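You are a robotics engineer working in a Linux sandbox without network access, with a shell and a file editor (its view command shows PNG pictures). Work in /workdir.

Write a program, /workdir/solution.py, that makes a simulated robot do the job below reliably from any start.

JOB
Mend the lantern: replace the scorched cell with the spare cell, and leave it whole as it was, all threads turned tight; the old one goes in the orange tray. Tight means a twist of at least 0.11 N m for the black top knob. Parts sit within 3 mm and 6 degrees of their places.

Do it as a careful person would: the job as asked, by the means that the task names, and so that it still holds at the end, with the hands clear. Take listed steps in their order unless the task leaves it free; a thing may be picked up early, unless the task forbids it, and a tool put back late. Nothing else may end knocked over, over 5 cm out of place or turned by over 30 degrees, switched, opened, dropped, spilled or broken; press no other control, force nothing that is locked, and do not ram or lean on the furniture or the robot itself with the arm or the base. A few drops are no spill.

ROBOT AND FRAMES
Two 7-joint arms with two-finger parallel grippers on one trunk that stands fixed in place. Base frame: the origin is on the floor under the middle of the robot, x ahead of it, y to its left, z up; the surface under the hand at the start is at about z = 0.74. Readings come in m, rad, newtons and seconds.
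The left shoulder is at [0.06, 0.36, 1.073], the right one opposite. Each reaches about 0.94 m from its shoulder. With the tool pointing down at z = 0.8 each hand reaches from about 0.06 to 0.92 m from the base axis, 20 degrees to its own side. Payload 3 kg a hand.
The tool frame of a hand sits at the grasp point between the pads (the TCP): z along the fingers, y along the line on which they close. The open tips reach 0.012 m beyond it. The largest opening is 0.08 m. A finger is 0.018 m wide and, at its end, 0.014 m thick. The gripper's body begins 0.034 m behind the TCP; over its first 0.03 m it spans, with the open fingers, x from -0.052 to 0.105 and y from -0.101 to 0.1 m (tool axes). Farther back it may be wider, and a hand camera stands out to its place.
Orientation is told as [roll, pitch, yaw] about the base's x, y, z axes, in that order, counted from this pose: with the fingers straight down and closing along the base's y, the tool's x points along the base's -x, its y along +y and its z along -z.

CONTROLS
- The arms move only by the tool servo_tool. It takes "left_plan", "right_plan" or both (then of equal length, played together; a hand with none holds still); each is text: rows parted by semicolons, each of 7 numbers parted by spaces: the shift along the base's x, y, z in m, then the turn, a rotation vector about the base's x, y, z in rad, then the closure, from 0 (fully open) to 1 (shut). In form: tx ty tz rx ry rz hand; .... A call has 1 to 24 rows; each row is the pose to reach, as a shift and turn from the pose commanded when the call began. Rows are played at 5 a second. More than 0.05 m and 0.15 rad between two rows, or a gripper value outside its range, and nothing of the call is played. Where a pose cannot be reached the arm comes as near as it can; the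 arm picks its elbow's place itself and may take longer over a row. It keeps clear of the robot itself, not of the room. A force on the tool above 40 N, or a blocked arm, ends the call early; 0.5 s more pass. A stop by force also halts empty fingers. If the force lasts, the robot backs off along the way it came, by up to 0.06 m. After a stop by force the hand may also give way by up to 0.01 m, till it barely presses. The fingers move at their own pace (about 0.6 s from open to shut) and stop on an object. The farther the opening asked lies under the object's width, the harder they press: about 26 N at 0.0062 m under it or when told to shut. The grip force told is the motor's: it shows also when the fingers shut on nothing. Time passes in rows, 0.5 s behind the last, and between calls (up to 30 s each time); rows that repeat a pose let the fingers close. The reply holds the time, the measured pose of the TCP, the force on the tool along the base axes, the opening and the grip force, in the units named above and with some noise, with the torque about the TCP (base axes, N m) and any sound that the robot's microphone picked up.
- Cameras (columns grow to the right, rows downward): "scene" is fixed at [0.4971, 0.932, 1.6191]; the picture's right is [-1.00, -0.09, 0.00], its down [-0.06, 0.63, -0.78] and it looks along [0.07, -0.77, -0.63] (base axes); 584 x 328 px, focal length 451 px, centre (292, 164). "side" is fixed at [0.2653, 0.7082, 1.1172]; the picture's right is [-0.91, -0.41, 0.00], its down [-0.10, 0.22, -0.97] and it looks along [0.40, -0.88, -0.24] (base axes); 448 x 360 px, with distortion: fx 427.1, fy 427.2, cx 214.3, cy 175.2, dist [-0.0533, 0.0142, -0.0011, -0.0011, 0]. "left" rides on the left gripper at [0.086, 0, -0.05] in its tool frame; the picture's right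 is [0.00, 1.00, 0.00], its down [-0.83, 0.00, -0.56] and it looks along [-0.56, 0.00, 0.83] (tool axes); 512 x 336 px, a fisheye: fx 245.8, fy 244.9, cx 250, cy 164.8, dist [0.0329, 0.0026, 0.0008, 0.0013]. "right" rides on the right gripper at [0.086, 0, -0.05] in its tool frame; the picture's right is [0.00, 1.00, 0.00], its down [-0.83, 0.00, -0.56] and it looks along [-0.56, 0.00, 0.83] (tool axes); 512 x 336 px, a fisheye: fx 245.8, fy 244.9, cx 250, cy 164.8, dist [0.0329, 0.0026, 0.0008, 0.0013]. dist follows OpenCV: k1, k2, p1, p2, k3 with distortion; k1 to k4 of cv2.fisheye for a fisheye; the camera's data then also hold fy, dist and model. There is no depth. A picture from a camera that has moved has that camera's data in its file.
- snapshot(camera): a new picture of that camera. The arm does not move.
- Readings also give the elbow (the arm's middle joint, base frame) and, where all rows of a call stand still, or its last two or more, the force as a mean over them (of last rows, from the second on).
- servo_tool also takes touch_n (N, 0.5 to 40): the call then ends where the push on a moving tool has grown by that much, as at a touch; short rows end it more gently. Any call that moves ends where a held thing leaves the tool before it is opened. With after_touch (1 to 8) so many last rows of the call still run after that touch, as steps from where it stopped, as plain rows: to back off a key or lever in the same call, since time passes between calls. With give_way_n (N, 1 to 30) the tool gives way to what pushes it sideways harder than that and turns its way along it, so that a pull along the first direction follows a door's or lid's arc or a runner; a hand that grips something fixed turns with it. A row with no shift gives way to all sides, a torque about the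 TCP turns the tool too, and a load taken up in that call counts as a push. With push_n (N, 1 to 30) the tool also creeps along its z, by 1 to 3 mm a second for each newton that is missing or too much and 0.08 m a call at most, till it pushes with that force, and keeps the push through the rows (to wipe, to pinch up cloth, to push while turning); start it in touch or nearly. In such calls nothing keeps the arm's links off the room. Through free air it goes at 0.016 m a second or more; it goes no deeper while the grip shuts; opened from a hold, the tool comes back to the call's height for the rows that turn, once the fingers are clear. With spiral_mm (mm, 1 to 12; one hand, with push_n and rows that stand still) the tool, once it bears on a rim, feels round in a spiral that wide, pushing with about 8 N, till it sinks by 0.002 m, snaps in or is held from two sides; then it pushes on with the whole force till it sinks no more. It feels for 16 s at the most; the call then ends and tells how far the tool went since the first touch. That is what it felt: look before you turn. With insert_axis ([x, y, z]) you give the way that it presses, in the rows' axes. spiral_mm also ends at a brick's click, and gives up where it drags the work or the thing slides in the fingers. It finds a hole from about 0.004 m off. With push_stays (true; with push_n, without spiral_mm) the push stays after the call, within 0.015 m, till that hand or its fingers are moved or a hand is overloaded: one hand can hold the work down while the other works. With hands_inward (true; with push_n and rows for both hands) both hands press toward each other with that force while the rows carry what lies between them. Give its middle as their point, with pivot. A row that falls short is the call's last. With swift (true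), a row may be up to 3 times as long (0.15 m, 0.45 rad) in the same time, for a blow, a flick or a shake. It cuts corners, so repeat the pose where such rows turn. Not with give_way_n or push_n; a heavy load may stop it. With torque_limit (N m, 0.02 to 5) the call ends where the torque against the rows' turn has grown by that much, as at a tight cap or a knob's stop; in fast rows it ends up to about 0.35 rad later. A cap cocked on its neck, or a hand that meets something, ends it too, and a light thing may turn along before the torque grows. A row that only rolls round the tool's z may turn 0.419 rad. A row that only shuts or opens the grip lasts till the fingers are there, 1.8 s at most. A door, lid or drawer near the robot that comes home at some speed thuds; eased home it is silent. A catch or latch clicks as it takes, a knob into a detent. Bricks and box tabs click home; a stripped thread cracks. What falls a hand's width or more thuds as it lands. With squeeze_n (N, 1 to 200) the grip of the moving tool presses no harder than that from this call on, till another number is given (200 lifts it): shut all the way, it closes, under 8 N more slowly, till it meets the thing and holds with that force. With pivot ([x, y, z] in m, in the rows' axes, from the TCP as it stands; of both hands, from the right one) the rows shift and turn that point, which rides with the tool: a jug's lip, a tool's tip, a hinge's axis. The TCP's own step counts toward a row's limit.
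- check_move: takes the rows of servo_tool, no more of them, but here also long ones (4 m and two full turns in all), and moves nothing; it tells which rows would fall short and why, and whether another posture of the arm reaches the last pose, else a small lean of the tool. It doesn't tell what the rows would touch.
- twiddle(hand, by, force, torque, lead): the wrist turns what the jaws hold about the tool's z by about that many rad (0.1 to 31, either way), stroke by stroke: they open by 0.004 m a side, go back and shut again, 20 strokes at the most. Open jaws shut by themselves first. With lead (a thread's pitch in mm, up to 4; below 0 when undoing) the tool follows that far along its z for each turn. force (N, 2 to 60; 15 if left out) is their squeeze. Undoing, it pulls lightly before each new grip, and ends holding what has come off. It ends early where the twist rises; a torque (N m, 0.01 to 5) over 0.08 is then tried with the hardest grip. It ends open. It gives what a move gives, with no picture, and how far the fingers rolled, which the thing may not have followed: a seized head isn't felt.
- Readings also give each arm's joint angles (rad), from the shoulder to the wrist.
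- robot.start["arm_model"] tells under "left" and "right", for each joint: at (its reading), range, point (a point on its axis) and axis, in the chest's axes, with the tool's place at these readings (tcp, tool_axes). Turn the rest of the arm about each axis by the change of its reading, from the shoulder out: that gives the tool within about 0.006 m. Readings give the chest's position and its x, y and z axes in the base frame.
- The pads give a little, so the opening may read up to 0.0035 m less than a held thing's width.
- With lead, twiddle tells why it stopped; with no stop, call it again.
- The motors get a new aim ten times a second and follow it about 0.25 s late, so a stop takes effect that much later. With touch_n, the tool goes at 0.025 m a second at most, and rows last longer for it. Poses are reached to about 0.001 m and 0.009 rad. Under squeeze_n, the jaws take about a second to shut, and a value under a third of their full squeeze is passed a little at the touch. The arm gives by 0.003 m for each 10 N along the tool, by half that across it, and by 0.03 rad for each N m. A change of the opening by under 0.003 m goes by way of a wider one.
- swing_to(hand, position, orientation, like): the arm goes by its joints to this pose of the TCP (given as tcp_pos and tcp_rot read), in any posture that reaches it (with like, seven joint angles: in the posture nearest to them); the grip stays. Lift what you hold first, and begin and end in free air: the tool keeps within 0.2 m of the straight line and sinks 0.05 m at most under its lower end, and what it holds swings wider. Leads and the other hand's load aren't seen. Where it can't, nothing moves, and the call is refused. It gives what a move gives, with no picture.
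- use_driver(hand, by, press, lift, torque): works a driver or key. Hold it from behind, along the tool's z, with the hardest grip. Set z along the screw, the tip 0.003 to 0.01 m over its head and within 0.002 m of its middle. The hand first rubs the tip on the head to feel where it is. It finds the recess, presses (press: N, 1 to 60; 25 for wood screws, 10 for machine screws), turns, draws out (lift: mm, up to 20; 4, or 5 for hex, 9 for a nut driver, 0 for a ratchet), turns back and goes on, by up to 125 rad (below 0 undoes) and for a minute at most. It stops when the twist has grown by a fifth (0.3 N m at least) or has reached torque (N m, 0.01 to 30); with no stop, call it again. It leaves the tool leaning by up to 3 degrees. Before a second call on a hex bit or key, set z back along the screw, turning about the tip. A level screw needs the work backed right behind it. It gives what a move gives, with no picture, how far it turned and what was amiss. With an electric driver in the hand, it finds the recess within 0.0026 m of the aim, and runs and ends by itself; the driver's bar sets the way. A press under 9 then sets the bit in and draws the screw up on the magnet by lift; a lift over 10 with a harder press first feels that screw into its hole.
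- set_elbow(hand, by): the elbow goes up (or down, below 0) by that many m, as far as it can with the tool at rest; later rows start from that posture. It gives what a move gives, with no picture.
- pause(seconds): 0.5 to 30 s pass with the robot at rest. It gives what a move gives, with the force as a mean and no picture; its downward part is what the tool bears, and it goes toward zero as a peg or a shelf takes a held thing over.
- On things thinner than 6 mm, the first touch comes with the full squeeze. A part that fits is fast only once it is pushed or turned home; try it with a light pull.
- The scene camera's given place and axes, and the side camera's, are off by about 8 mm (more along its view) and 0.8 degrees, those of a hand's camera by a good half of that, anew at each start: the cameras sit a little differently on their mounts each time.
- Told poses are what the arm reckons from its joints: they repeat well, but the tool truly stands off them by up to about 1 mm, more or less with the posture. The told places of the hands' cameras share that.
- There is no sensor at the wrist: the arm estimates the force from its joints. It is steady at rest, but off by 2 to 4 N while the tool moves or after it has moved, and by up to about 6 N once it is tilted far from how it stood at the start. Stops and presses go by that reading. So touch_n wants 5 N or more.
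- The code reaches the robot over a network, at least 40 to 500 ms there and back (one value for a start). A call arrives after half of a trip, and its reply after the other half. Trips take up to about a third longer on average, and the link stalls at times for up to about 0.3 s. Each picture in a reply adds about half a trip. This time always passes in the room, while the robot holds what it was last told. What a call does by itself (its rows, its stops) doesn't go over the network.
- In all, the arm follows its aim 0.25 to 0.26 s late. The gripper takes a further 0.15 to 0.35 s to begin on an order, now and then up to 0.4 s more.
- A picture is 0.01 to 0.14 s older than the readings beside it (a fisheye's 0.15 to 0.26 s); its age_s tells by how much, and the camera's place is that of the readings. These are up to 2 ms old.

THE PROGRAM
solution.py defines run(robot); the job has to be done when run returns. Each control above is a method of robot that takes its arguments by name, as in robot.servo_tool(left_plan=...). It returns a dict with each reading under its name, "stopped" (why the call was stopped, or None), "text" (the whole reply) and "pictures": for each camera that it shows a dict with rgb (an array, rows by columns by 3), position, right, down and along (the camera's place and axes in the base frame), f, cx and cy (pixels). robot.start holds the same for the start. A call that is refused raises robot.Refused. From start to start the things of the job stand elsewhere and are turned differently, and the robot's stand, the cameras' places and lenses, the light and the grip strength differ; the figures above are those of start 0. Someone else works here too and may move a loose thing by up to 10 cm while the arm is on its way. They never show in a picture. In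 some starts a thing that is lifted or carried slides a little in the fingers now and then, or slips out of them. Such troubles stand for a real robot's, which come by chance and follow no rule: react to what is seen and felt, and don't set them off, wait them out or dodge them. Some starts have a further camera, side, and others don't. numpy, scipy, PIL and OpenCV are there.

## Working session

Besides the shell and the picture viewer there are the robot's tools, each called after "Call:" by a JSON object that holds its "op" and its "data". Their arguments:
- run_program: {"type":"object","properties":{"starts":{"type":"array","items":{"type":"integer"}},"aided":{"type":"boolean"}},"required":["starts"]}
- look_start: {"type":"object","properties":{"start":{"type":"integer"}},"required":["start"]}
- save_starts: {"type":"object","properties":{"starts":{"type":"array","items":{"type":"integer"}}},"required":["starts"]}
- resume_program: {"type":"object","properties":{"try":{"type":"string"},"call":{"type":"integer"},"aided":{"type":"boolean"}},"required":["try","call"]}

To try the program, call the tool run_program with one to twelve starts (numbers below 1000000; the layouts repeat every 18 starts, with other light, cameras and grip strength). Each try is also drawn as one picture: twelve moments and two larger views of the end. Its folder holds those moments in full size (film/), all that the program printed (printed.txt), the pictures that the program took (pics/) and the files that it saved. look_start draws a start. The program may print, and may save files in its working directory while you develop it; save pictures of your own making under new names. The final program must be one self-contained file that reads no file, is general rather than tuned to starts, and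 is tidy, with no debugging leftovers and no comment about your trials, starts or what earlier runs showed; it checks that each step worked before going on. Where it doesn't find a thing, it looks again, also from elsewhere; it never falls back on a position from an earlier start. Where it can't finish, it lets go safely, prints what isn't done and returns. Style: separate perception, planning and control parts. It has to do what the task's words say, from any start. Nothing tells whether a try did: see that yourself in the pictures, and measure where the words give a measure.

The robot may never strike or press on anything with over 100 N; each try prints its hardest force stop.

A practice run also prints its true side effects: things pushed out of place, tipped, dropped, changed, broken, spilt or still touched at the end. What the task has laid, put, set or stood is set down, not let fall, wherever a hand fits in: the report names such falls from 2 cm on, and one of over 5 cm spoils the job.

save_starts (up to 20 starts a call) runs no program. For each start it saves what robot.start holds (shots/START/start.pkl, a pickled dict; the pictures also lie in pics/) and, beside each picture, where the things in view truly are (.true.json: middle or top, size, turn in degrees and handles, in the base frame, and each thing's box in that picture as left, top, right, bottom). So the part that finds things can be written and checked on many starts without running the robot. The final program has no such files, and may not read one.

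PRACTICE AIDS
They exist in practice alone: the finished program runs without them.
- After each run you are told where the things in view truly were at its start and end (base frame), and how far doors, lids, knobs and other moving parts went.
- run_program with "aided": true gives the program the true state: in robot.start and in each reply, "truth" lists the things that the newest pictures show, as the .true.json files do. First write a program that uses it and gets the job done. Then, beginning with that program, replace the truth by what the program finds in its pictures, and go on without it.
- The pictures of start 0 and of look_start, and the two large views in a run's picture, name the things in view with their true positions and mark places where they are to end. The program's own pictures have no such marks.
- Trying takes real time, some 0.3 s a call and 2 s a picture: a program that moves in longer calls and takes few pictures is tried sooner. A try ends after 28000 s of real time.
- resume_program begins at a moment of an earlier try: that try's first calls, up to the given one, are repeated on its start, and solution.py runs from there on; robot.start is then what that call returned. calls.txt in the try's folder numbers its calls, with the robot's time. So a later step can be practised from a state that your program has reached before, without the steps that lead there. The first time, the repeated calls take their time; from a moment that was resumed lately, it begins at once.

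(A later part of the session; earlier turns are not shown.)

```bash
cd /workdir && cat dev/q3.py; cat dev/data.py dev/scene.py; cat topng.py
```

```text
import numpy as np, cv2, pickle, math, time
from scipy.spatial.transform import Rotation as Rot
DOWN=np.diag([-1.,1.,-1.]); T=0.74
SH={'left':np.array([0.06,0.36,1.073]),'right':np.array([0.06,-0.36,1.073])}
def att(yaw,lean=0.): return Rot.from_euler('yz',[-lean,yaw]).as_matrix()@DOWN
def wrap(a): return (a+np.pi)%(2*np.pi)-np.pi
def uv(a): return np.array([np.cos(a),np.sin(a),0.])
UP=np.array([0,0,1.])
class Stop(Exception): pass
LOG=open('log.txt','w')
def print(*a): LOG.write(' '.join(map(str,a))+'\n'); LOG.flush()
class Arm:
    calls=0
    def __init__(s,robot,side):
        s.r=robot; s.side=side; s.yaw=0.; s.closure=0.; s.read(robot.start)
    def read(s,o):
        h=s.side; s.o=o
        s.pos=np.array(o[h+'_tcp_pos'],float); s.axes=Rot.from_euler('xyz',o[h+'_tcp_rot']).as_matrix()@DOWN
        y=s.axes[:,1]; s.yaw+=wrap(math.atan2(-y[0],y[1])-s.yaw); s.lean=math.asin(-s.axes[2,0])
        s.width=o[h+'_width']; s.F=np.array(o[h+'_wrist_force']); s.Tq=np.array(o[h+'_ft_torque']); s.stopped=o.get('stopped')
    def play(s,rows,yaw=None,**k):
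        Arm.calls+=1
        if Arm.calls>450: raise Stop('calls')
        o=s.r.servo_tool(**{s.side+'_plan':';'.join(' '.join('%.5f'%v for v in r) for r in rows)},**k)
        zs=[0]+[r[5] for r in rows]; s.yaw+=(min(zs)+max(zs))/2
        s.read(o)
        if 'out of reach' in o['text']: print('   REACH',s.pos)
        extra=[l for l in o['text'].split('\n') if any(w in l for w in ('sound','heard','thud','click','crack'))]
        if extra: print('   SOUND',extra)
        if s.stopped and 'touch_n' not in k: print('   STOPPED',s.stopped,s.pos)
        return o
    def move(s,pos=None,yaw=None,lean=None,width=None,step=0.03,turn=0.095,**k):
        pos=s.pos.copy() if pos is None else np.array(pos,float); yaw=s.yaw if yaw is None else yaw; lean=s.lean if lean is None else lean
        if width is not None: s.closure=1-width/0.08
        for _ in range(8):
            p0,y0,l0=s.pos,s.yaw,s.lean
            n=max(np.linalg.norm(pos-p0)/step,math.hypot(yaw-y0,lean-l0)/turn)
            parts=int(np.ceil(max(n,1e-9)/23)); n=int(np.ceil(max(n/parts,1e-9)))
            u=np.arange(1,n+1)/n
            if 'touch_n' not in k: u=u*u*(3-2*u)
            u=np.r_[u,1.]/parts
            rows=[np.r_[(pos-p0)*f,Rot.from_matrix(att(y0+(yaw-y0)*f,l0+(lean-l0)*f)@s.axes.T).as_rotvec(),s.closure] for f in u]
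            s.play(rows,yaw=y0+(yaw-y0)/parts,**k)
            if s.stopped or parts==1: break
        return not s.stopped
    def grip(s,width,**k):
        s.closure=1-width/0.08; s.play([np.r_[np.zeros(6),s.closure]],**k)
    def tip(s,local): return s.pos+s.axes@local
    def align(s,local,target,yaw,lean):
        errs=[]
        for i in range(3):
            e=target-s.tip(local); errs.append((e*1000).round(1).tolist())
            if np.linalg.norm(e[:2])<0.0004 and abs(e[2])<0.001: break
            s.play([np.r_[e,0,0,0,s.closure]])
        return errs
    def touch(s,z,f=6):
        s.move([s.pos[0],s.pos[1],z],step=0.003,touch_n=f); return s.stopped
def spheres(pos,yaw,lean,side,width=0.05):
    A=att(yaw,lean); w=width/2
    L=[(0,sg*(w+.007),.002,.012) for sg in(-1,1)]+[(0,sg*(w+.015),-.02,.014) for sg in(-1,1)]
    L+=[(0,y,-.066,.036) for y in(-.07,-.035,0,.035,.07)]+[(.09,0,-.055,.024),(.05,0,-.065,.018),(0,0,-.13,.055),(0,0,-.2,.058)]
    L=np.array(L); C=pos+L[:,:3]@A.T
    d=SH[side]-C[-1]; d-=A[:,2]*(d@A[:,2]); d/=np.linalg.norm(d)
    return np.vstack([np.c_[C,L[:,3]],np.r_[C[-1]+.088*d,.072]])
def clearance(S,O):
    if not len(O): return 1.
    O=np.array(O); h=np.hypot(S[:,None,0]-O[:,0],S[:,None,1]-O[:,1])-O[:,2]; v=S[:,None,2]-O[:,3]
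    return (np.hypot(np.maximum(h,0),np.maximum(v,0))-S[:,3:4]).min()
def reach(pos,yaw,lean,side): return np.linalg.norm(spheres(pos,yaw,lean,side)[-1,:3]-SH[side])
NAME=dict(knob='black top knob',hood='lantern hood',deck='white lamp deck',old='scorched cell',spare='spare cell',tray='orange tray',foot='green lantern foot',stand='spare cell stand',leaf='lantern leaflet')
DIM=dict(knob=(.015,.02,.015),hood=(.032,.11,.095),deck=(.026,.034,.024),old=(.009,.065,.051),spare=(.009,.065,.051))
LEAN=math.radians(35)
class Job:
    def __init__(s,robot):
        s.r=robot; s.R=Arm(robot,'right'); s.L=Arm(robot,'left'); s.n=0; s.tr={}; s.learn(robot.start); s.keep=[]; s.spot={}
    def learn(s,o):
        t=o['truth']; t=t['things'] if isinstance(t,dict) else t
        s.seen={a['name']:a for a in t}
        for k,a in s.seen.items():
            if k in s.tr and 'centre' in a and k!='purple cell' and np.linalg.norm(np.array(a['centre'])-s.tr[k]['centre'])>0.006 and (k in (NAME['tray'],NAME['foot'],NAME['stand']) or max(s.R.closure,s.L.closure)<1): print('   MOVED',k,s.tr[k]['centre'],a['centre'],a['yaw'])
        s.tr.update(s.seen)
    def snap(s,name,arm=None,show=()):
        arm=arm or s.R
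        o=s.r.snapshot(camera=arm.side); p=o['pictures'][arm.side]; s.n+=1; s.learn(o)
        pickle.dump((p,dict(truth=o['truth'],side=arm.side,pos=arm.pos,axes=arm.axes,width=arm.width,all=s.tr)),open('p%03d_%s.pkl'%(s.n,name),'wb'))
        msg=''
        for k in show:
            a=s.seen.get(NAME[k])
            if a is None: msg+=' %s unseen'%k
            elif k=='foot': msg+=' foot %s yaw %s'%(s.axis().round(4)[:2],a['yaw'])
            else: msg+=' %s %s yaw %s tilt %s inhand %s'%(k,a['centre'],a['yaw'],a.get('tilt'),(1000*arm.axes.T@(a['centre']-arm.pos)).round(1))
        if arm.closure==1 and arm.width<0.004 and not name.startswith('lost'):
            print('DROPPED at',name,arm.pos,msg)
            arm.move([*arm.pos[:2],.98]); p=arm.pos.copy(); y=arm.yaw
            for i,d in enumerate((0,-.08)):
                arm.move(p+[d,0,0],y,0,width=.08); s.snap('lost%d'%i,arm,show=['knob','hood','deck','old','spare','foot'])
            raise Stop('dropped')
        print('t%.0f c%d p%03d %s w=%.4f F=%s'%(arm.o['t'],Arm.calls,s.n,name,arm.width,arm.F),msg)
    def c(s,k): return np.array(s.tr[NAME[k]]['centre'],float)
    def fyaw(s): return math.radians(s.tr[NAME['foot']]['yaw'])
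    def axis(s):
        p=s.c('foot')+0.026*uv(s.fyaw()); p[2]=T; return p
    def obstacles(s,skip=(),lantern=True):
        O=[]
        if lantern: a=s.axis(); O+=[(a[0],a[1],.04,.885)]+[(*(a-r*uv(s.fyaw()))[:2],.016,.77) for r in(.05,.08)]
        for k in('knob','hood','deck','old','spare'):
            if k not in skip and NAME[k] in s.tr and (k=='spare' or k in s.spot): p=s.spot.get(k,s.c(k)); O.append((p[0],p[1],DIM[k][0],T+DIM[k][1]))
        if NAME['stand'] in s.tr: O.append((*s.c('stand')[:2],.036,.765))
        if 'tray' not in skip: O.append((*s.c('tray')[:2],.082,.77))
        if NAME['leaf'] in s.tr:
            y=math.radians(s.tr[NAME['leaf']]['yaw'])
            O+=[(*(s.c('leaf')+u*uv(y)+v*uv(y+np.pi/2))[:2],.012,T+.02+(v+.096)*1.6) for u in np.linspace(-.21,.21,22) for v in np.linspace(-.09,.09,10)]
        return O
    def choose(s,k,lean=0.,both=False):
        O=s.obstacles(skip=(k,)); best=None; a=s.axis(); r,h,gz=DIM[k]
        for x in np.arange(.48,.8,.02):
            for y in np.arange(-.54,.2,.02):
                p=np.array([x,y,T+gz]); me=[(x,y,r,T+h)]
                if reach(p+.1*UP,0,lean,'right')>.62 or (both and reach(p,0,lean,'left')>.68): continue
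                c=min([clearance(spheres(p,0,lean,'right',.07),O),clearance(np.array([[x,y,T,r+.02]]),O)]+[clearance(S,me) for S in s.keep])
                sc=min(c,.035)-.05*np.hypot(x-a[0],y-a[1])
                if best is None or sc>best[0]: best=(sc,c,p)
        print('spot',k,best); return best[2]
    def travel(s,arm,pos,yaw,lean,z,width=None):
        z=max(z,pos[2])
        if arm.pos[2]<z-.005: arm.move([*arm.pos[:2],z])
        arm.move([pos[0],pos[1],z],yaw,lean,width)
        if pos[2]<z-.002: arm.move(pos,yaw,lean)
    def look(s,target,yaw,lean,d,off=0.):
        A=att(yaw,lean); ray=np.array([-math.sin(.6+off),0,math.cos(.6+off)])
        return target-A@(np.array([.086,0,-.05])+d*ray)
    def pick(s,k,gz,w,z):
        R=s.R; p=s.c(k); p[2]=gz
        s.travel(R,p+.05*UP,0,0,z,width=.08); s.snap(k+'_hover',show=[k,'foot'])
        p=s.c(k); p[2]=gz
        R.move(p+.03*UP,0,0,width=w); R.move(p,0,0); R.align(np.zeros(3),p,0,0); s.snap(k+'_around',show=[k])
        R.grip(0); s.snap(k+'_gripped',show=[k])
    def park(s,k,z,w):
        R=s.R; p=s.choose(k); R.move([*R.pos[:2],z],0,0); s.snap(k+'_lifted',show=[k,'foot'])
        s.travel(R,p+.02*UP,0,0,z); s.snap(k+'_carried',show=[k])
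        print('   touch',bool(R.touch(p[2]-.008)),R.pos[2]-p[2]); R.grip(w); s.spot[k]=p; s.keep.append(spheres(p,0,0,'right',.07))
        R.move(p+.05*UP,0,0); s.snap(k+'_parked',show=[k])
    def insert(s,k,arm,target,yaw,lean,free,local):
        """target: seat of the part's base; free: height over the seat at which it first can touch"""
        print('   align',arm.align(local,target+(free+.004)*UP,yaw,lean))
        for i,(dx,dy) in enumerate([(0,0),(1,0),(-1,0),(0,1),(0,-1),(1,1),(-1,-1)]):
            if i: arm.move(arm.pos+.004*UP,yaw,lean); arm.align(local,target+(free+.004)*UP+[dx*.0012,dy*.0012,0],yaw,lean)
            st=arm.touch(arm.pos[2]-free-.009); h=arm.tip(local)[2]-target[2]
            print('   insert',k,(dx,dy),bool(st),'h %.1f'%(h*1e3),'xy',((arm.tip(local)-target)[:2]*1e3).round(1),arm.F)
            if h<(.003 if k!='knob' else .1): return True
        return False
    def stroke(s,a,press,lead=0.,opening=.04,back=True,rate=.4,**k):
        R=s.R; n=int(np.ceil(abs(a)/rate)); g=1-opening/.08
        rows=[[0,0,0,0,0,0,1],[0,0,-press,0,0,0,1]]+[[0,0,-press,0,0,a*i/n,1] for i in range(1,n+1)]
        if back: rows+=[[0,0,lead,0,0,a,1],[0,0,lead,0,0,a,g]]+[[0,0,lead,0,0,a*(n-i)/n,g] for i in range(1,n+1)]
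        else: rows+=[[0,0,lead,0,0,a,1]]
        R.closure=g if back else 1
        R.play(np.array(rows,float),yaw=R.yaw+(0 if back else a),**k)
    def cellpose(s,c,az): return np.array([c[0],c[1],c[2]+.0325-.014])+.003*uv(az),wrap(az-np.pi)
    def pick_cell(s,k,arm,az,z):
        p,yaw=s.cellpose(s.c(k),az)
        s.travel(arm,p+.05*UP+.03*uv(az),yaw,LEAN,z,width=.032 if arm is s.R and k=='old' else .05); s.snap(k+'_hover',arm,show=[k,'foot'])
        p,yaw=s.cellpose(s.c(k),az)
        arm.move(p+.025*UP+.005*uv(az),yaw,LEAN); arm.move(p,yaw,LEAN); arm.align(np.zeros(3),p,yaw,LEAN); s.snap(k+'_around',arm,show=[k])
        arm.grip(0); s.snap(k+'_gripped',arm,show=[k])
        return arm.axes.T@(s.c(k)-.0325*UP-arm.pos)
    def best_az(s,k,side):
        O=s.obstacles(skip=(k,)); out=[]
        for az in np.radians(np.arange(100,261,10)):
            p,yaw=s.cellpose(s.c(k),az)
            if reach(p,yaw,LEAN,side)>.7: continue
            c=min(clearance(spheres(q,yaw,LEAN,side),O) for q in(p,p+.05*UP+.03*uv(az)))
            out.append((min(c,.03)-.005*abs(az-np.pi),c,az))
        print('az',k,max(out)); return max(out)[2]
    def to_tray(s,arm):
        half=np.pi if arm is s.R else -np.pi; t=s.c('tray'); d=t-SH[arm.side]; phi=math.atan2(d[1],d[0]); L=math.radians(35)
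        p=t-.018*uv(phi); p[2]=.772
        arm.move([*arm.pos[:2],.96]); mid=p-.1*uv(phi); mid[2]=.98
        arm.move(mid,phi,0); s.snap('tray_look',arm,show=['old','tray']); arm.move(mid,phi+half,0)
        t=s.c('tray'); p=t-.018*uv(phi); p[2]=.772
        arm.move(p+.1*UP,phi+half,-L); s.snap('tray_over',arm,show=['old','tray'])
        arm.move(p+.02*UP); print('   touch',arm.touch(.767),arm.pos); s.snap('tray_down',arm,show=['old'])
        arm.grip(.03); arm.move(p+.1*UP); s.snap('tray_done',arm,show=['old'])
        arm.move(mid,phi+half,0); arm.move(mid,0,0)
    def overview(s,name):
        s.travel(s.R,np.array([.56,-.18,1.08]),0,-.2,1.0); s.snap(name,show=['foot'])
    def go(s):
        R,L=s.R,s.L
        home=np.array([.42,.42,1.1]); L.move(home,0,0)
        s.learn(s.r.snapshot(camera='scene'))
        for i,y in enumerate((-.35,0.)):
            R.move([.56,y,1.1],0,-.25); s.snap('survey%d'%i,show=['foot'])
        a=s.axis()+.08*UP
        for i,(yaw,lean,d,off) in enumerate([(-1.2,0,.22,0),(0,-.35,.2,.1),(0,.2,.2,-.1),(1.1,0,.22,-.3),(2.2,-.1,.2,.1)]):
            p=s.look(a,yaw,lean,d,off); p[2]=max(p[2],.93)
            R.move(p,yaw,lean); s.snap('calib%d'%i,show=['foot'])
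        y0=-1.1; S=3.7
        p=s.c('knob'); p[2]=.8795
        R.move(p+.05*UP,y0,0,width=.05); s.snap('knob_hover',show=['knob','foot']); p=s.c('knob'); p[2]=.8795
        R.move(p,y0,0); print(R.align(np.zeros(3),p,y0,0))
        for i in range(10):
            s.stroke(S,.004 if i==0 else .001,lead=.00059)
            if i%3==0: s.snap('un%d'%i,show=['knob','foot'])
            p=s.c('knob'); p[2]=.8795+.00059*(i+1); R.align(np.zeros(3),p,y0,0)
        s.stroke(S,0,lead=.0006,back=False); s.snap('un_last',show=['knob','foot'])
        R.move(R.pos+.005*UP); s.snap('un_pull',show=['knob','foot'])
        if s.c('foot')[2]>.808: raise Stop('still on')
        R.move(R.pos+.03*UP); R.move(yaw=0)
        s.keep=[]
        for az in np.radians([100,130,160,190,220,250]):
            p,yaw=s.cellpose(s.axis()+.017*uv(az)+.0465*UP,az); s.keep.append(spheres(p,yaw,LEAN,'right'))
        azs=s.best_az('spare','right'); p,yaw=s.cellpose(s.c('spare'),azs); s.keep.append(spheres(p,yaw,LEAN,'right'))
        t=s.c('tray'); d=t-SH['right']; phi=math.atan2(d[1],d[0]); s.keep.append(spheres(t-.018*uv(phi),phi+np.pi,-.65,'right'))
        for rows in ('0 0 0.02 0 0 0 1; 0.5 0 0 0 0 0 1; 0 0 0.02 0 0 0 1','0 0 0.02 0 0 -1.5 1; 0 0 0.02 0 0 -3 1','0 0 0.02 0 0 1 1'):
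            o=s.r.check_move(right_plan=rows); print('CHECK',{k:v for k,v in o.items() if k!='truth'})
        s.park('knob',.92,.05)
        s.pick('hood',.849,.075,.92); s.park('hood',.985,.075)
        s.pick('deck',.843,.05,.92); s.park('deck',.92,.05)
        s.travel(R,s.axis()+[0.03,0,.19],0,0,.93); s.snap('cells',show=['old','foot'])
        d=s.c('old')-s.axis(); az=math.atan2(d[1],d[0]); print('SCORCHED at',(math.degrees(az-s.fyaw()))%360,'az',math.degrees(az)%360)
        slot=round((az-s.fyaw()-np.pi/6)/(2*np.pi/3))*2*np.pi/3+np.pi/6; az=(s.fyaw()+slot)%(2*np.pi)
        if not 1.6<az<4.5: raise Stop('azimuth')
        local=s.pick_cell('old',R,az,.95)
        R.move(R.pos+.045*UP); s.snap('old_lifted',show=['old','foot']); R.move(R.pos+.03*uv(az)+.02*UP)
        if np.linalg.norm((s.c('tray')-SH['right'])[:2])<.9: s.to_tray(R)
        else:
            s.keep=[]; p=s.choose('old',LEAN,True); s.travel(R,p+.02*UP,0,LEAN,.96); s.snap('old_carried',show=['old'])
            print('   touch',R.touch(p[2]-.008)); R.grip(.04); R.move(R.pos+.05*UP); s.snap('old_parked',show=['old'])
            s.travel(R,np.array([.45,-.42,1.08]),0,0,1.0)
            s.pick_cell('old',L,s.best_az('old','left'),1.0); L.move(L.pos+.04*UP); s.snap('old_lifted',L,show=['old']); s.to_tray(L); L.move(home,0,0)
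        s.overview('overview')
        local=s.pick_cell('spare',R,s.best_az('spare','right'),.97)
        R.move(R.pos+.04*UP); s.snap('spare_lifted',show=['spare'])
        def seat():
            az=s.fyaw()+slot; return s.axis()+.017*uv(az)+.014*UP,wrap(az-np.pi),az
        t,yaw,az=seat(); p=t-att(yaw,LEAN)@local
        s.travel(R,p+.045*UP+.03*uv(az),yaw,LEAN,.96); s.snap('spare_near',show=['spare','foot'])
        R.move(p+.036*UP,yaw,LEAN); s.snap('spare_over',show=['spare','foot'])
        t,yaw,az=seat(); local=R.axes.T@(s.c('spare')-.0325*UP-R.pos)
        ok=s.insert('spare',R,t,yaw,LEAN,.028,local); s.snap('spare_in',show=['spare','foot'])
        if not ok: raise Stop('cell')
        R.grip(.03); R.move(R.pos+.03*UP+.008*uv(az)); R.move(R.pos+.03*UP+.03*uv(az)); s.snap('spare_left',show=['spare','foot'])
        for k,zs,free,w,z in(('deck',.819,.052,.05,.92),('hood',.754,.117,.075,.985),('knob',.864,.007,.05,.92)):
            s.pick(k,T+DIM[k][2],w,.95); R.move(R.pos+.03*UP); s.snap(k+'_lifted2',show=[k]); del s.spot[k]
            yaw=0 if k!='knob' else y0+S
            a=s.axis(); s.travel(R,np.array([a[0],a[1],zs+DIM[k][2]+free+.008]),yaw,0,z); s.snap(k+'_over',show=[k,'foot'])
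            local=R.axes.T@(s.c(k)-DIM[k][1]/2*UP-R.pos); t=s.axis(); t[2]=zs
            if k=='hood': free=.02; R.move([*R.pos[:2],zs+DIM[k][2]+.026]); s.snap('hood_over2',show=[k,'foot'])
            ok=s.insert(k,R,t,yaw,0,free,local); s.snap(k+'_in',show=[k,'foot'])
            if not ok: raise Stop(k)
            if k!='knob': R.grip(w); R.move([*R.pos[:2],.92]); s.snap(k+'_on',show=[k,'foot'])
        def centre(yaw,z):
            p=s.c('knob'); p[2]=z; R.align(np.zeros(3),p,yaw,0)
        z=.8795+.006
        for i in range(9):
            s.stroke(-S,.001 if i else .0005,lead=-.0006); z-=.00059
            if i%2==0: s.snap('on%d'%i,show=['knob','foot'])
            centre(y0+S,z)
        for i in range(4):
            R.grip(0); n=22
            R.play([[0,0,-.0035,0,0,0,1]]*2)
            R.play([[0,0,0,0,0,-.15*j,1] for j in range(1,n+1)],torque_limit=.22); hit=R.stopped
            print('   A',bool(hit),R.yaw,R.Tq,R.F); s.snap('A%d'%i,show=['knob','foot'])
            R.grip(.04); R.move([*R.pos[:2],.8795]); R.move(yaw=y0+S); centre(y0+S,.8795)
            if hit: break
        s.snap('B',show=['knob','foot'])
        R.grip(0); R.play([[0,0,-.0015,0,0,0,1]]*2)
        for i in range(10):
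            f0=s.fyaw(); R.play([[0,0,0,0,0,-.06*j,1] for j in (1,2,2,2)]); print('   B',R.yaw,R.Tq,R.F); s.snap('tight%d'%i,show=['knob','foot'])
            if wrap(f0-s.fyaw())>.065: break
        R.grip(.06); R.move(R.pos+.06*UP); s.snap('done',show=['knob','foot']); R.move([.5,-.35,1.08],0,0); s.snap('end')
def run(robot):
    try: Job(robot).go()
    except Stop as e: print('STOP',e)
import glob,pickle,math,numpy as np
NAME=dict(knob='black top knob',hood='lantern hood',deck='white lamp deck',old='scorched cell',spare='spare cell',tray='orange tray',foot='green lantern foot',stand='spare cell stand',leaf='lantern leaflet')
RUNS=sorted(glob.glob('/workdir/runs/01[456]_*'))
def load(run,pat):
    out=[]
    for f in sorted(glob.glob(run+'/p[0-9]*_'+pat+'.pkl')):
        p,m=pickle.load(open(f,'rb')); m['file']=f; out.append((p,m))
    return out
def src(*names):
    g={}
    for n in names: exec(compile(open('/workdir/src/'+n+'.py').read(),n,'exec'),g)
    return g
import sys; sys.path.insert(0,'/workdir/dev')
from data import *
import cv2,os
G=src(*[n for n in('a_geometry','b_models','c_perception','d_planning') if os.path.exists('/workdir/src/%s.py'%n)]); globals().update({k:v for k,v in G.items() if not k.startswith('__')})
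def mkview(p,m,mount=np.zeros(6)):
    h=Thing('hand',gripper_solids(m['width'])); h.put(frame(m['pos'],m['axes']))
    return View(p,h,mount)
H=dict(knob=.02,hood=.11,deck=.034,old=.065,spare=.065)
def truth_scene(m,identified=True):
    A=m['all']; S=Scene()
    f=A[NAME['foot']]; y=math.radians(f['yaw']); p=np.array(f['centre'])+.026*heading(y); p[2]=TABLE
    S.foot.put(frame(p,turned(y)))
    if identified:
        S.cells=S.cells_in(SLOTS[:2],good_cell_solids); S.old.seat=S.spare.seat=SLOTS[2]; S.seat(S.old)
    for k in H:
        a=A.get(NAME[k]); t=getattr(S,k)
        if a is None or (k=='old' and not identified): continue
        if a.get('tilt',0)>4: t.forget(); continue
        p=np.array(a['centre'])-H[k]/2*UP
        if t.seat is not None and np.linalg.norm(p-carry(S.foot.pose,t.seat))<.0025: S.seat(t)
        else:
            if abs(p[2]-TABLE)<.0015: p[2]=TABLE
            t.put(frame(p))
    a=A.get(NAME['tray'])
    if a: S.tray.put(frame([*a['centre'][:2],TABLE],turned(math.radians(a['yaw']))))
    return S
COL=np.array([[0,140,0],[255,255,255],[128,128,128],[40,40,40],[160,0,255],[255,0,0],[120,70,60],[255,128,0],[160,150,120],[0,200,255],[0,0,160]],np.uint8)
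def overlay(v,things,scale=2):
    g=np.stack(np.meshgrid((np.arange(512*scale)+.5)/scale-.5,(np.arange(336*scale)+.5)/scale-.5),-1).reshape(-1,2)
    L=v.cast(things,g)[1].reshape(336*scale,512*scale)
    im=cv2.resize((255*np.clip(v.rgb/255,0,1)**.7).astype(np.uint8),None,fx=scale,fy=scale,interpolation=cv2.INTER_CUBIC)
    e=(L!=np.roll(L,1,0))|(L!=np.roll(L,1,1)); im[e]=[255,255,0]
    return im
def save(name,ims,cols):
    h,w=ims[0].shape[:2]; M=np.zeros((-(-len(ims)//cols)*h,cols*w,3),np.uint8)
    for k,i in enumerate(ims): M[k//cols*h:k//cols*h+h,k%cols*w:k%cols*w+w]=i
    cv2.imwrite('/workdir/v/'+name,M[...,::-1])
M6=pickle.load(open('/workdir/dev/mounts6.pkl','rb'))
def get_map(r):
    S=truth_scene(load(r,'calib4')[0][1],False)
    return TableMap([mkview(p,m,M6[r]) for p,m in load(r,'survey*')+load(r,'calib*')],S.things),S
import sys,pickle,cv2,numpy as np,glob
# out cols scale pkl...
out,cols,scale=sys.argv[1],int(sys.argv[2]),float(sys.argv[3]); fs=[f for a in sys.argv[4:] for f in sorted(glob.glob(a))]
ims=[cv2.resize(pickle.load(open(f,'rb'))[0]['rgb'][...,::-1],None,fx=scale,fy=scale,interpolation=cv2.INTER_CUBIC if scale>1 else cv2.INTER_AREA) for f in fs]
h,w=ims[0].shape[:2]; rows=(len(ims)+cols-1)//cols; M=np.zeros((rows*h,cols*w,3),np.uint8)
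for k,i in enumerate(ims):
    M[k//cols*h:k//cols*h+i.shape[0],k%cols*w:k%cols*w+i.shape[1]]=i
    cv2.putText(M,fs[k].split('/')[-2][4:]+' '+fs[k].split('/')[-1][:-4],(k%cols*w+30,k//cols*h+14),0,0.45,(0,255,255),1)
cv2.imwrite(out,M)
```

View /workdir/start0/pics/000_scene.png

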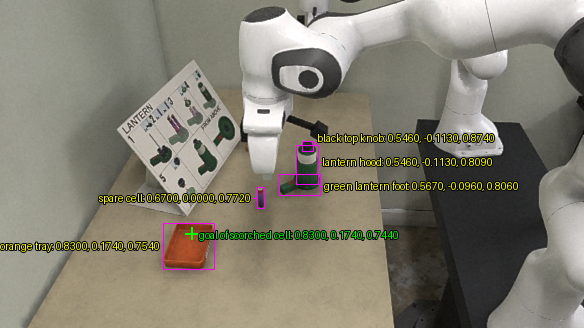

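```bash
cd /workdir && ls runs/016_start15 | head -80 | tr '\n' ' '; echo; for r in 016_start15 016_start16; do grep -E "un[0-9_]|on[0-9]|   A|   B|A[0-9]|tight|done|insert knob|knob_in" runs/$r/log.txt | cut -c1-230; echo; done; cat runs/016_start15/printed.txt | tail -30 | cut -c1-400
```

```text
calls.txt film film.png log.txt p001_survey0.pkl p002_survey1.pkl p003_calib0.pkl p004_calib1.pkl p005_calib2.pkl p006_calib3.pkl p007_calib4.pkl p008_knob_hover.pkl p009_un0.pkl p010_un3.pkl p011_un6.pkl p012_un9.pkl p013_un_last.pkl p014_un_pull.pkl p015_knob_lifted.pkl p016_knob_carried.pkl p017_knob_parked.pkl p018_hood_hover.pkl p019_hood_around.pkl p020_hood_gripped.pkl p021_hood_lifted.pkl p022_hood_carried.pkl p023_hood_parked.pkl p024_deck_hover.pkl p025_deck_around.pkl p026_deck_gripped.pkl p027_deck_lifted.pkl p028_deck_carried.pkl p029_deck_parked.pkl p030_cells.pkl p031_old_hover.pkl p032_old_around.pkl p033_old_gripped.pkl p034_old_lifted.pkl p035_tray_look.pkl p036_tray_over.pkl p037_tray_down.pkl p038_tray_done.pkl p039_overview.pkl p040_spare_hover.pkl p041_spare_around.pkl p042_spare_gripped.pkl p043_spare_lifted.pkl p044_spare_near.pkl p045_spare_over.pkl p046_spare_in.pkl p047_spare_left.pkl p048_deck_hover.pkl p049_deck_around.pkl p050_deck_gripped.pkl p051_deck_lifted2.pkl p052_deck_over.pkl p053_deck_in.pkl p054_deck_on.pkl p055_hood_hover.pkl p056_hood_around.pkl p057_hood_gripped.pkl p058_hood_lifted2.pkl p059_hood_over.pkl p060_hood_over2.pkl p061_hood_in.pkl p062_hood_on.pkl p063_knob_hover.pkl p064_knob_around.pkl p065_knob_gripped.pkl p066_knob_lifted2.pkl p067_knob_over.pkl p068_knob_in.pkl p069_on0.pkl p070_on2.pkl p071_on4.pkl p072_on6.pkl p073_on8.pkl p074_A0.pkl p075_A1.pkl p076_B.pkl 
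t45 c15 p009 un0 w=0.0397 F=[-0.3 -0.2 -2. ]  knob [0.62, -0.258, 0.875] yaw 126.0 tilt 0 inhand [ 0.2 -0.6  5.5] foot [ 0.6198 -0.2579] yaw -86.0
t66 c20 p010 un3 w=0.0403 F=[-1.4  1.5  0.2]  knob [0.621, -0.258, 0.876] yaw 44.0 tilt 0 inhand [0.1 1.1 6.6] foot [ 0.6207 -0.2579] yaw -84.0
t87 c27 p011 un6 w=0.0397 F=[-0.9  1.3 -1. ]  knob [0.621, -0.258, 0.878] yaw -41.0 tilt 0 inhand [ 0.6 -0.1  4.5] foot [ 0.6207 -0.2579] yaw -84.0
t108 c32 p012 un9 w=0.0400 F=[-0.4  0.7 -0.5]  knob [0.621, -0.258, 0.88] yaw -124.0 tilt 0 inhand [0.3 0.3 5.4] foot [ 0.6212 -0.2578] yaw -83.0
t112 c34 p013 un_last w=0.0279 F=[-1.6 -0.1  0.4]  knob [0.621, -0.258, 0.88] yaw 88.0 tilt 0 inhand [0.5 0.3 5.8] foot [ 0.6212 -0.2578] yaw -83.0
t114 c35 p014 un_pull w=0.0279 F=[-1.3  1.3 -1.5]  knob [0.621, -0.257, 0.885] yaw 88.0 tilt 0 inhand [ 0.  -0.3  5.9] foot [ 0.6212 -0.2578] yaw -83.0
t220 c96 p038 tray_done w=0.0304 F=[ 0.2 -1.  -0.4]  old [0.814, -0.247, 0.753] yaw 98.0 tilt 90 inhand [-53.6   1.4 108. ]
   insert knob (0, 0) True h 5.6 xy [ 0.2 -0.3] [-0.9  2.   2. ]
t347 c170 p068 knob_in w=0.0279 F=[-0.9  2.   2. ]  knob [0.622, -0.258, 0.88] yaw 87.0 tilt 0 inhand [ 0.4 -0.5  4.9] foot [ 0.6212 -0.2588] yaw -83.0
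t353 c171 p069 on0 w=0.0400 F=[-1.3  1.4 -0.6]  knob [0.621, -0.258, 0.879] yaw -125.0 tilt 0 inhand [0.2 0.5 5.8] foot [ 0.6212 -0.2588] yaw -83.0
t370 c179 p070 on2 w=0.0397 F=[0.3 1.  0.6]  knob [0.621, -0.259, 0.878] yaw 170.0 tilt 0 inhand [1.1 1.6 6.4] foot [ 0.6207 -0.2589] yaw -84.0
t387 c186 p071 on4 w=0.0394 F=[-0.1  1.1 -0.6]  knob [0.621, -0.259, 0.877] yaw 104.0 tilt 0 inhand [0.2 0.1 5. ] foot [ 0.6207 -0.2589] yaw -84.0
t399 c188 p072 on6 w=0.0406 F=[ 0.6  0.5 -0.9]  knob [0.621, -0.259, 0.876] yaw 39.0 tilt 0 inhand [-0.3 -0.1  5.6] foot [ 0.6207 -0.2589] yaw -84.0
t412 c190 p073 on8 w=0.0394 F=[1.1 0.5 0.1]  knob [0.621, -0.259, 0.875] yaw -25.0 tilt 0 inhand [-0.1 -0.6  5.1] foot [ 0.6217 -0.2589] yaw -84.0
   A False -0.6980120000039993 [0.1  0.11 0.16] [-1.9  4.4  5.6]
t424 c196 p074 A0 w=0.0276 F=[-1.9  4.4  5.6]  knob [0.622, -0.259, 0.874] yaw 147.0 tilt 0 inhand [-0.8  0.4  5.6] foot [ 0.6213 -0.2589] yaw -85.0
   A True 1.1569939999859997 [ 0.15  0.1  -0.1 ] [-1.2  0.7 -0.9]
t442 c204 p075 A1 w=0.0279 F=[-1.2  0.7 -0.9]  knob [0.622, -0.259, 0.874] yaw 63.0 tilt 0 inhand [-0.2 -0.2  4.9] foot [ 0.6216 -0.2587] yaw -82.0
   B 2.487 [-0.15  0.32  0.11] [0.5 0.4 3.5]
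t454 c213 p077 tight0 w=0.0279 F=[0.5 0.4 3.5]  knob [0.622, -0.259, 0.874] yaw 56.0 tilt 0 inhand [ 0.1 -0.4  5.5] foot [ 0.6217 -0.2599] yaw -84.0
   B 2.365 [ 0.12 -0.09  0.27] [-0.9 -0.5  3.4]
t456 c214 p078 tight1 w=0.0279 F=[-0.9 -0.5  3.4]  knob [0.622, -0.259, 0.874] yaw 49.0 tilt 0 inhand [ 0.  -0.6  5.4] foot [ 0.6218 -0.2599] yaw -86.0
   B 2.248 [0.05 0.23 0.24] [ 0.7 -0.4  2.5]
t458 c215 p079 tight2 w=0.0279 F=[ 0.7 -0.4  2.5]  knob [0.621, -0.259, 0.874] yaw 43.0 tilt 0 inhand [-0.5  0.1  5.4] foot [ 0.621 -0.259] yaw -90.0
t460 c217 p080 done w=0.0598 F=[0.2 0.3 0. ]  knob [0.621, -0.259, 0.874] yaw 42.0 tilt 0 inhand [-0.8 -0.1 63.9] foot [ 0.621 -0.259] yaw -90.0

t43 c14 p009 un0 w=0.0400 F=[-0.5 -0.1 -1.2]  knob [0.672, -0.324, 0.875] yaw 151.0 tilt 0 inhand [ 0.5 -0.5  5.6] foot [ 0.6726 -0.3247] yaw -61.0
t68 c26 p010 un3 w=0.0395 F=[ 0.6  0.5 -0.9]  knob [0.671, -0.325, 0.876] yaw 67.0 tilt 0 inhand [ 0.2 -1.3  5.7] foot [ 0.6712 -0.325 ] yaw -62.0
t89 c32 p011 un6 w=0.0403 F=[ 1.5 -1.4 -1.1]  knob [0.669, -0.324, 0.878] yaw -16.0 tilt 0 inhand [ 1.2 -1.6  6.2] foot [ 0.67   -0.3235] yaw -60.0
t113 c44 p012 un9 w=0.0395 F=[-0.5 -0.2 -0.8]  knob [0.668, -0.324, 0.88] yaw -98.0 tilt 0 inhand [ 1.2 -0.8  5.3] foot [ 0.6688 -0.324 ] yaw -58.0
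t118 c47 p013 un_last w=0.0277 F=[ 0.5 -2.1 -0.7]  knob [0.668, -0.324, 0.881] yaw 114.0 tilt 0 inhand [-0.8  0.3  5. ] foot [ 0.6688 -0.324 ] yaw -58.0
t119 c48 p014 un_pull w=0.0277 F=[-0.6 -0.1 -0.4]  knob [0.667, -0.323, 0.886] yaw 114.0 tilt 0 inhand [-1.1 -0.   4.7] foot [ 0.6688 -0.324 ] yaw -58.0
t221 c108 p038 tray_done w=0.0305 F=[ 0.4  1.2 -1.3]  old [0.83, -0.026, 0.753] yaw 114.0 tilt 90 inhand [-54.4   0.5 106.6]
   insert knob (0, 0) True h 6.1 xy [ 0.1 -0.6] [ 0.5 -0.3 -1. ]
t336 c176 p068 knob_in w=0.0274 F=[ 0.5 -0.3 -1. ]  knob [0.669, -0.324, 0.88] yaw 106.0 tilt 0 inhand [ 0.3 -0.2  4.7] foot [ 0.6688 -0.324 ] yaw -58.0
t342 c177 p069 on0 w=0.0403 F=[ 1.1 -0.1  0.3]  knob [0.668, -0.324, 0.879] yaw -107.0 tilt 0 inhand [0.1 0.6 5.3] foot [ 0.6684 -0.3243] yaw -59.0
t357 c182 p070 on2 w=0.0406 F=[ 0.8  0.5 -0.7]  knob [0.668, -0.324, 0.878] yaw -170.0 tilt 0 inhand [-0.2 -0.8  6.2] foot [ 0.668  -0.3245] yaw -60.0
t373 c189 p071 on4 w=0.0395 F=[ 0.6  1.  -0.3]  knob [0.668, -0.325, 0.877] yaw 125.0 tilt 0 inhand [0.7 1.2 5.8] foot [ 0.668  -0.3245] yaw -60.0
t388 c195 p072 on6 w=0.0398 F=[ 1.1 -2.  -1.2]  knob [0.668, -0.325, 0.876] yaw 60.0 tilt 0 inhand [-0.4  0.8  5.7] foot [ 0.668  -0.3245] yaw -60.0
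t403 c200 p073 on8 w=0.0398 F=[ 0.3 -0.7 -1. ]  knob [0.668, -0.325, 0.875] yaw -4.0 tilt 0 inhand [-0.   0.1  5.1] foot [ 0.668  -0.3245] yaw -60.0
   A False -0.7019959999973331 [0.07 0.04 0.  ] [ 0.5 -0.6  5.3]
t412 c203 p074 A0 w=0.0277 F=[ 0.5 -0.6  5.3]  knob [0.668, -0.325, 0.874] yaw 166.0 tilt 0 inhand [ 0.6 -0.2  5.8] foot [ 0.668  -0.3245] yaw -60.0
   A True 1.2770000000000001 [0.15 0.28 0.16] [ 2.2 -0.5  0. ]
t430 c213 p075 A1 w=0.0274 F=[ 2.2 -0.5  0. ]  knob [0.668, -0.325, 0.874] yaw 90.0 tilt 0 inhand [0.8 0.3 4.7] foot [ 0.6688 -0.325 ] yaw -58.0
   B 2.4820100000766674 [-0.12  0.04  0.22] [ 0.  -0.5  3.4]
t442 c222 p077 tight0 w=0.0280 F=[ 0.  -0.5  3.4]  knob [0.668, -0.324, 0.874] yaw 84.0 tilt 0 inhand [-0.2 -0.1  4.4] foot [ 0.668  -0.3245] yaw -60.0
   B 2.368010000076667 [0.05 0.02 0.23] [ 0.2 -1.4  3.4]
t443 c223 p078 tight1 w=0.0280 F=[ 0.2 -1.4  3.4]  knob [0.668, -0.324, 0.874] yaw 77.0 tilt 0 inhand [-0.2 -0.1  4.4] foot [ 0.668  -0.3245] yaw -60.0
   B 2.2450270006885162 [ 0.1  -0.06  0.14] [2.8 1.  2.7]
t445 c224 p079 tight2 w=0.0280 F=[2.8 1.  2.7]  knob [0.669, -0.324, 0.874] yaw 70.0 tilt 0 inhand [ 0.6 -0.2  4.6] foot [ 0.6688 -0.3242] yaw -63.0
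   B 2.122 [ 0.12 -0.04  0.22] [-1.7 -1.5  1.8]
t446 c225 p080 tight3 w=0.0280 F=[-1.7 -1.5  1.8]  knob [0.668, -0.326, 0.874] yaw 63.0 tilt 0 inhand [0.5 0.7 4.4] foot [ 0.6687 -0.3251] yaw -68.0
t448 c227 p081 done w=0.0599 F=[ 0.2 -1.  -0.8]  knob [0.668, -0.326, 0.874] yaw 63.0 tilt 0 inhand [ 1.3  1.3 63.6] foot [ 0.6687 -0.3251] yaw -68.0
```

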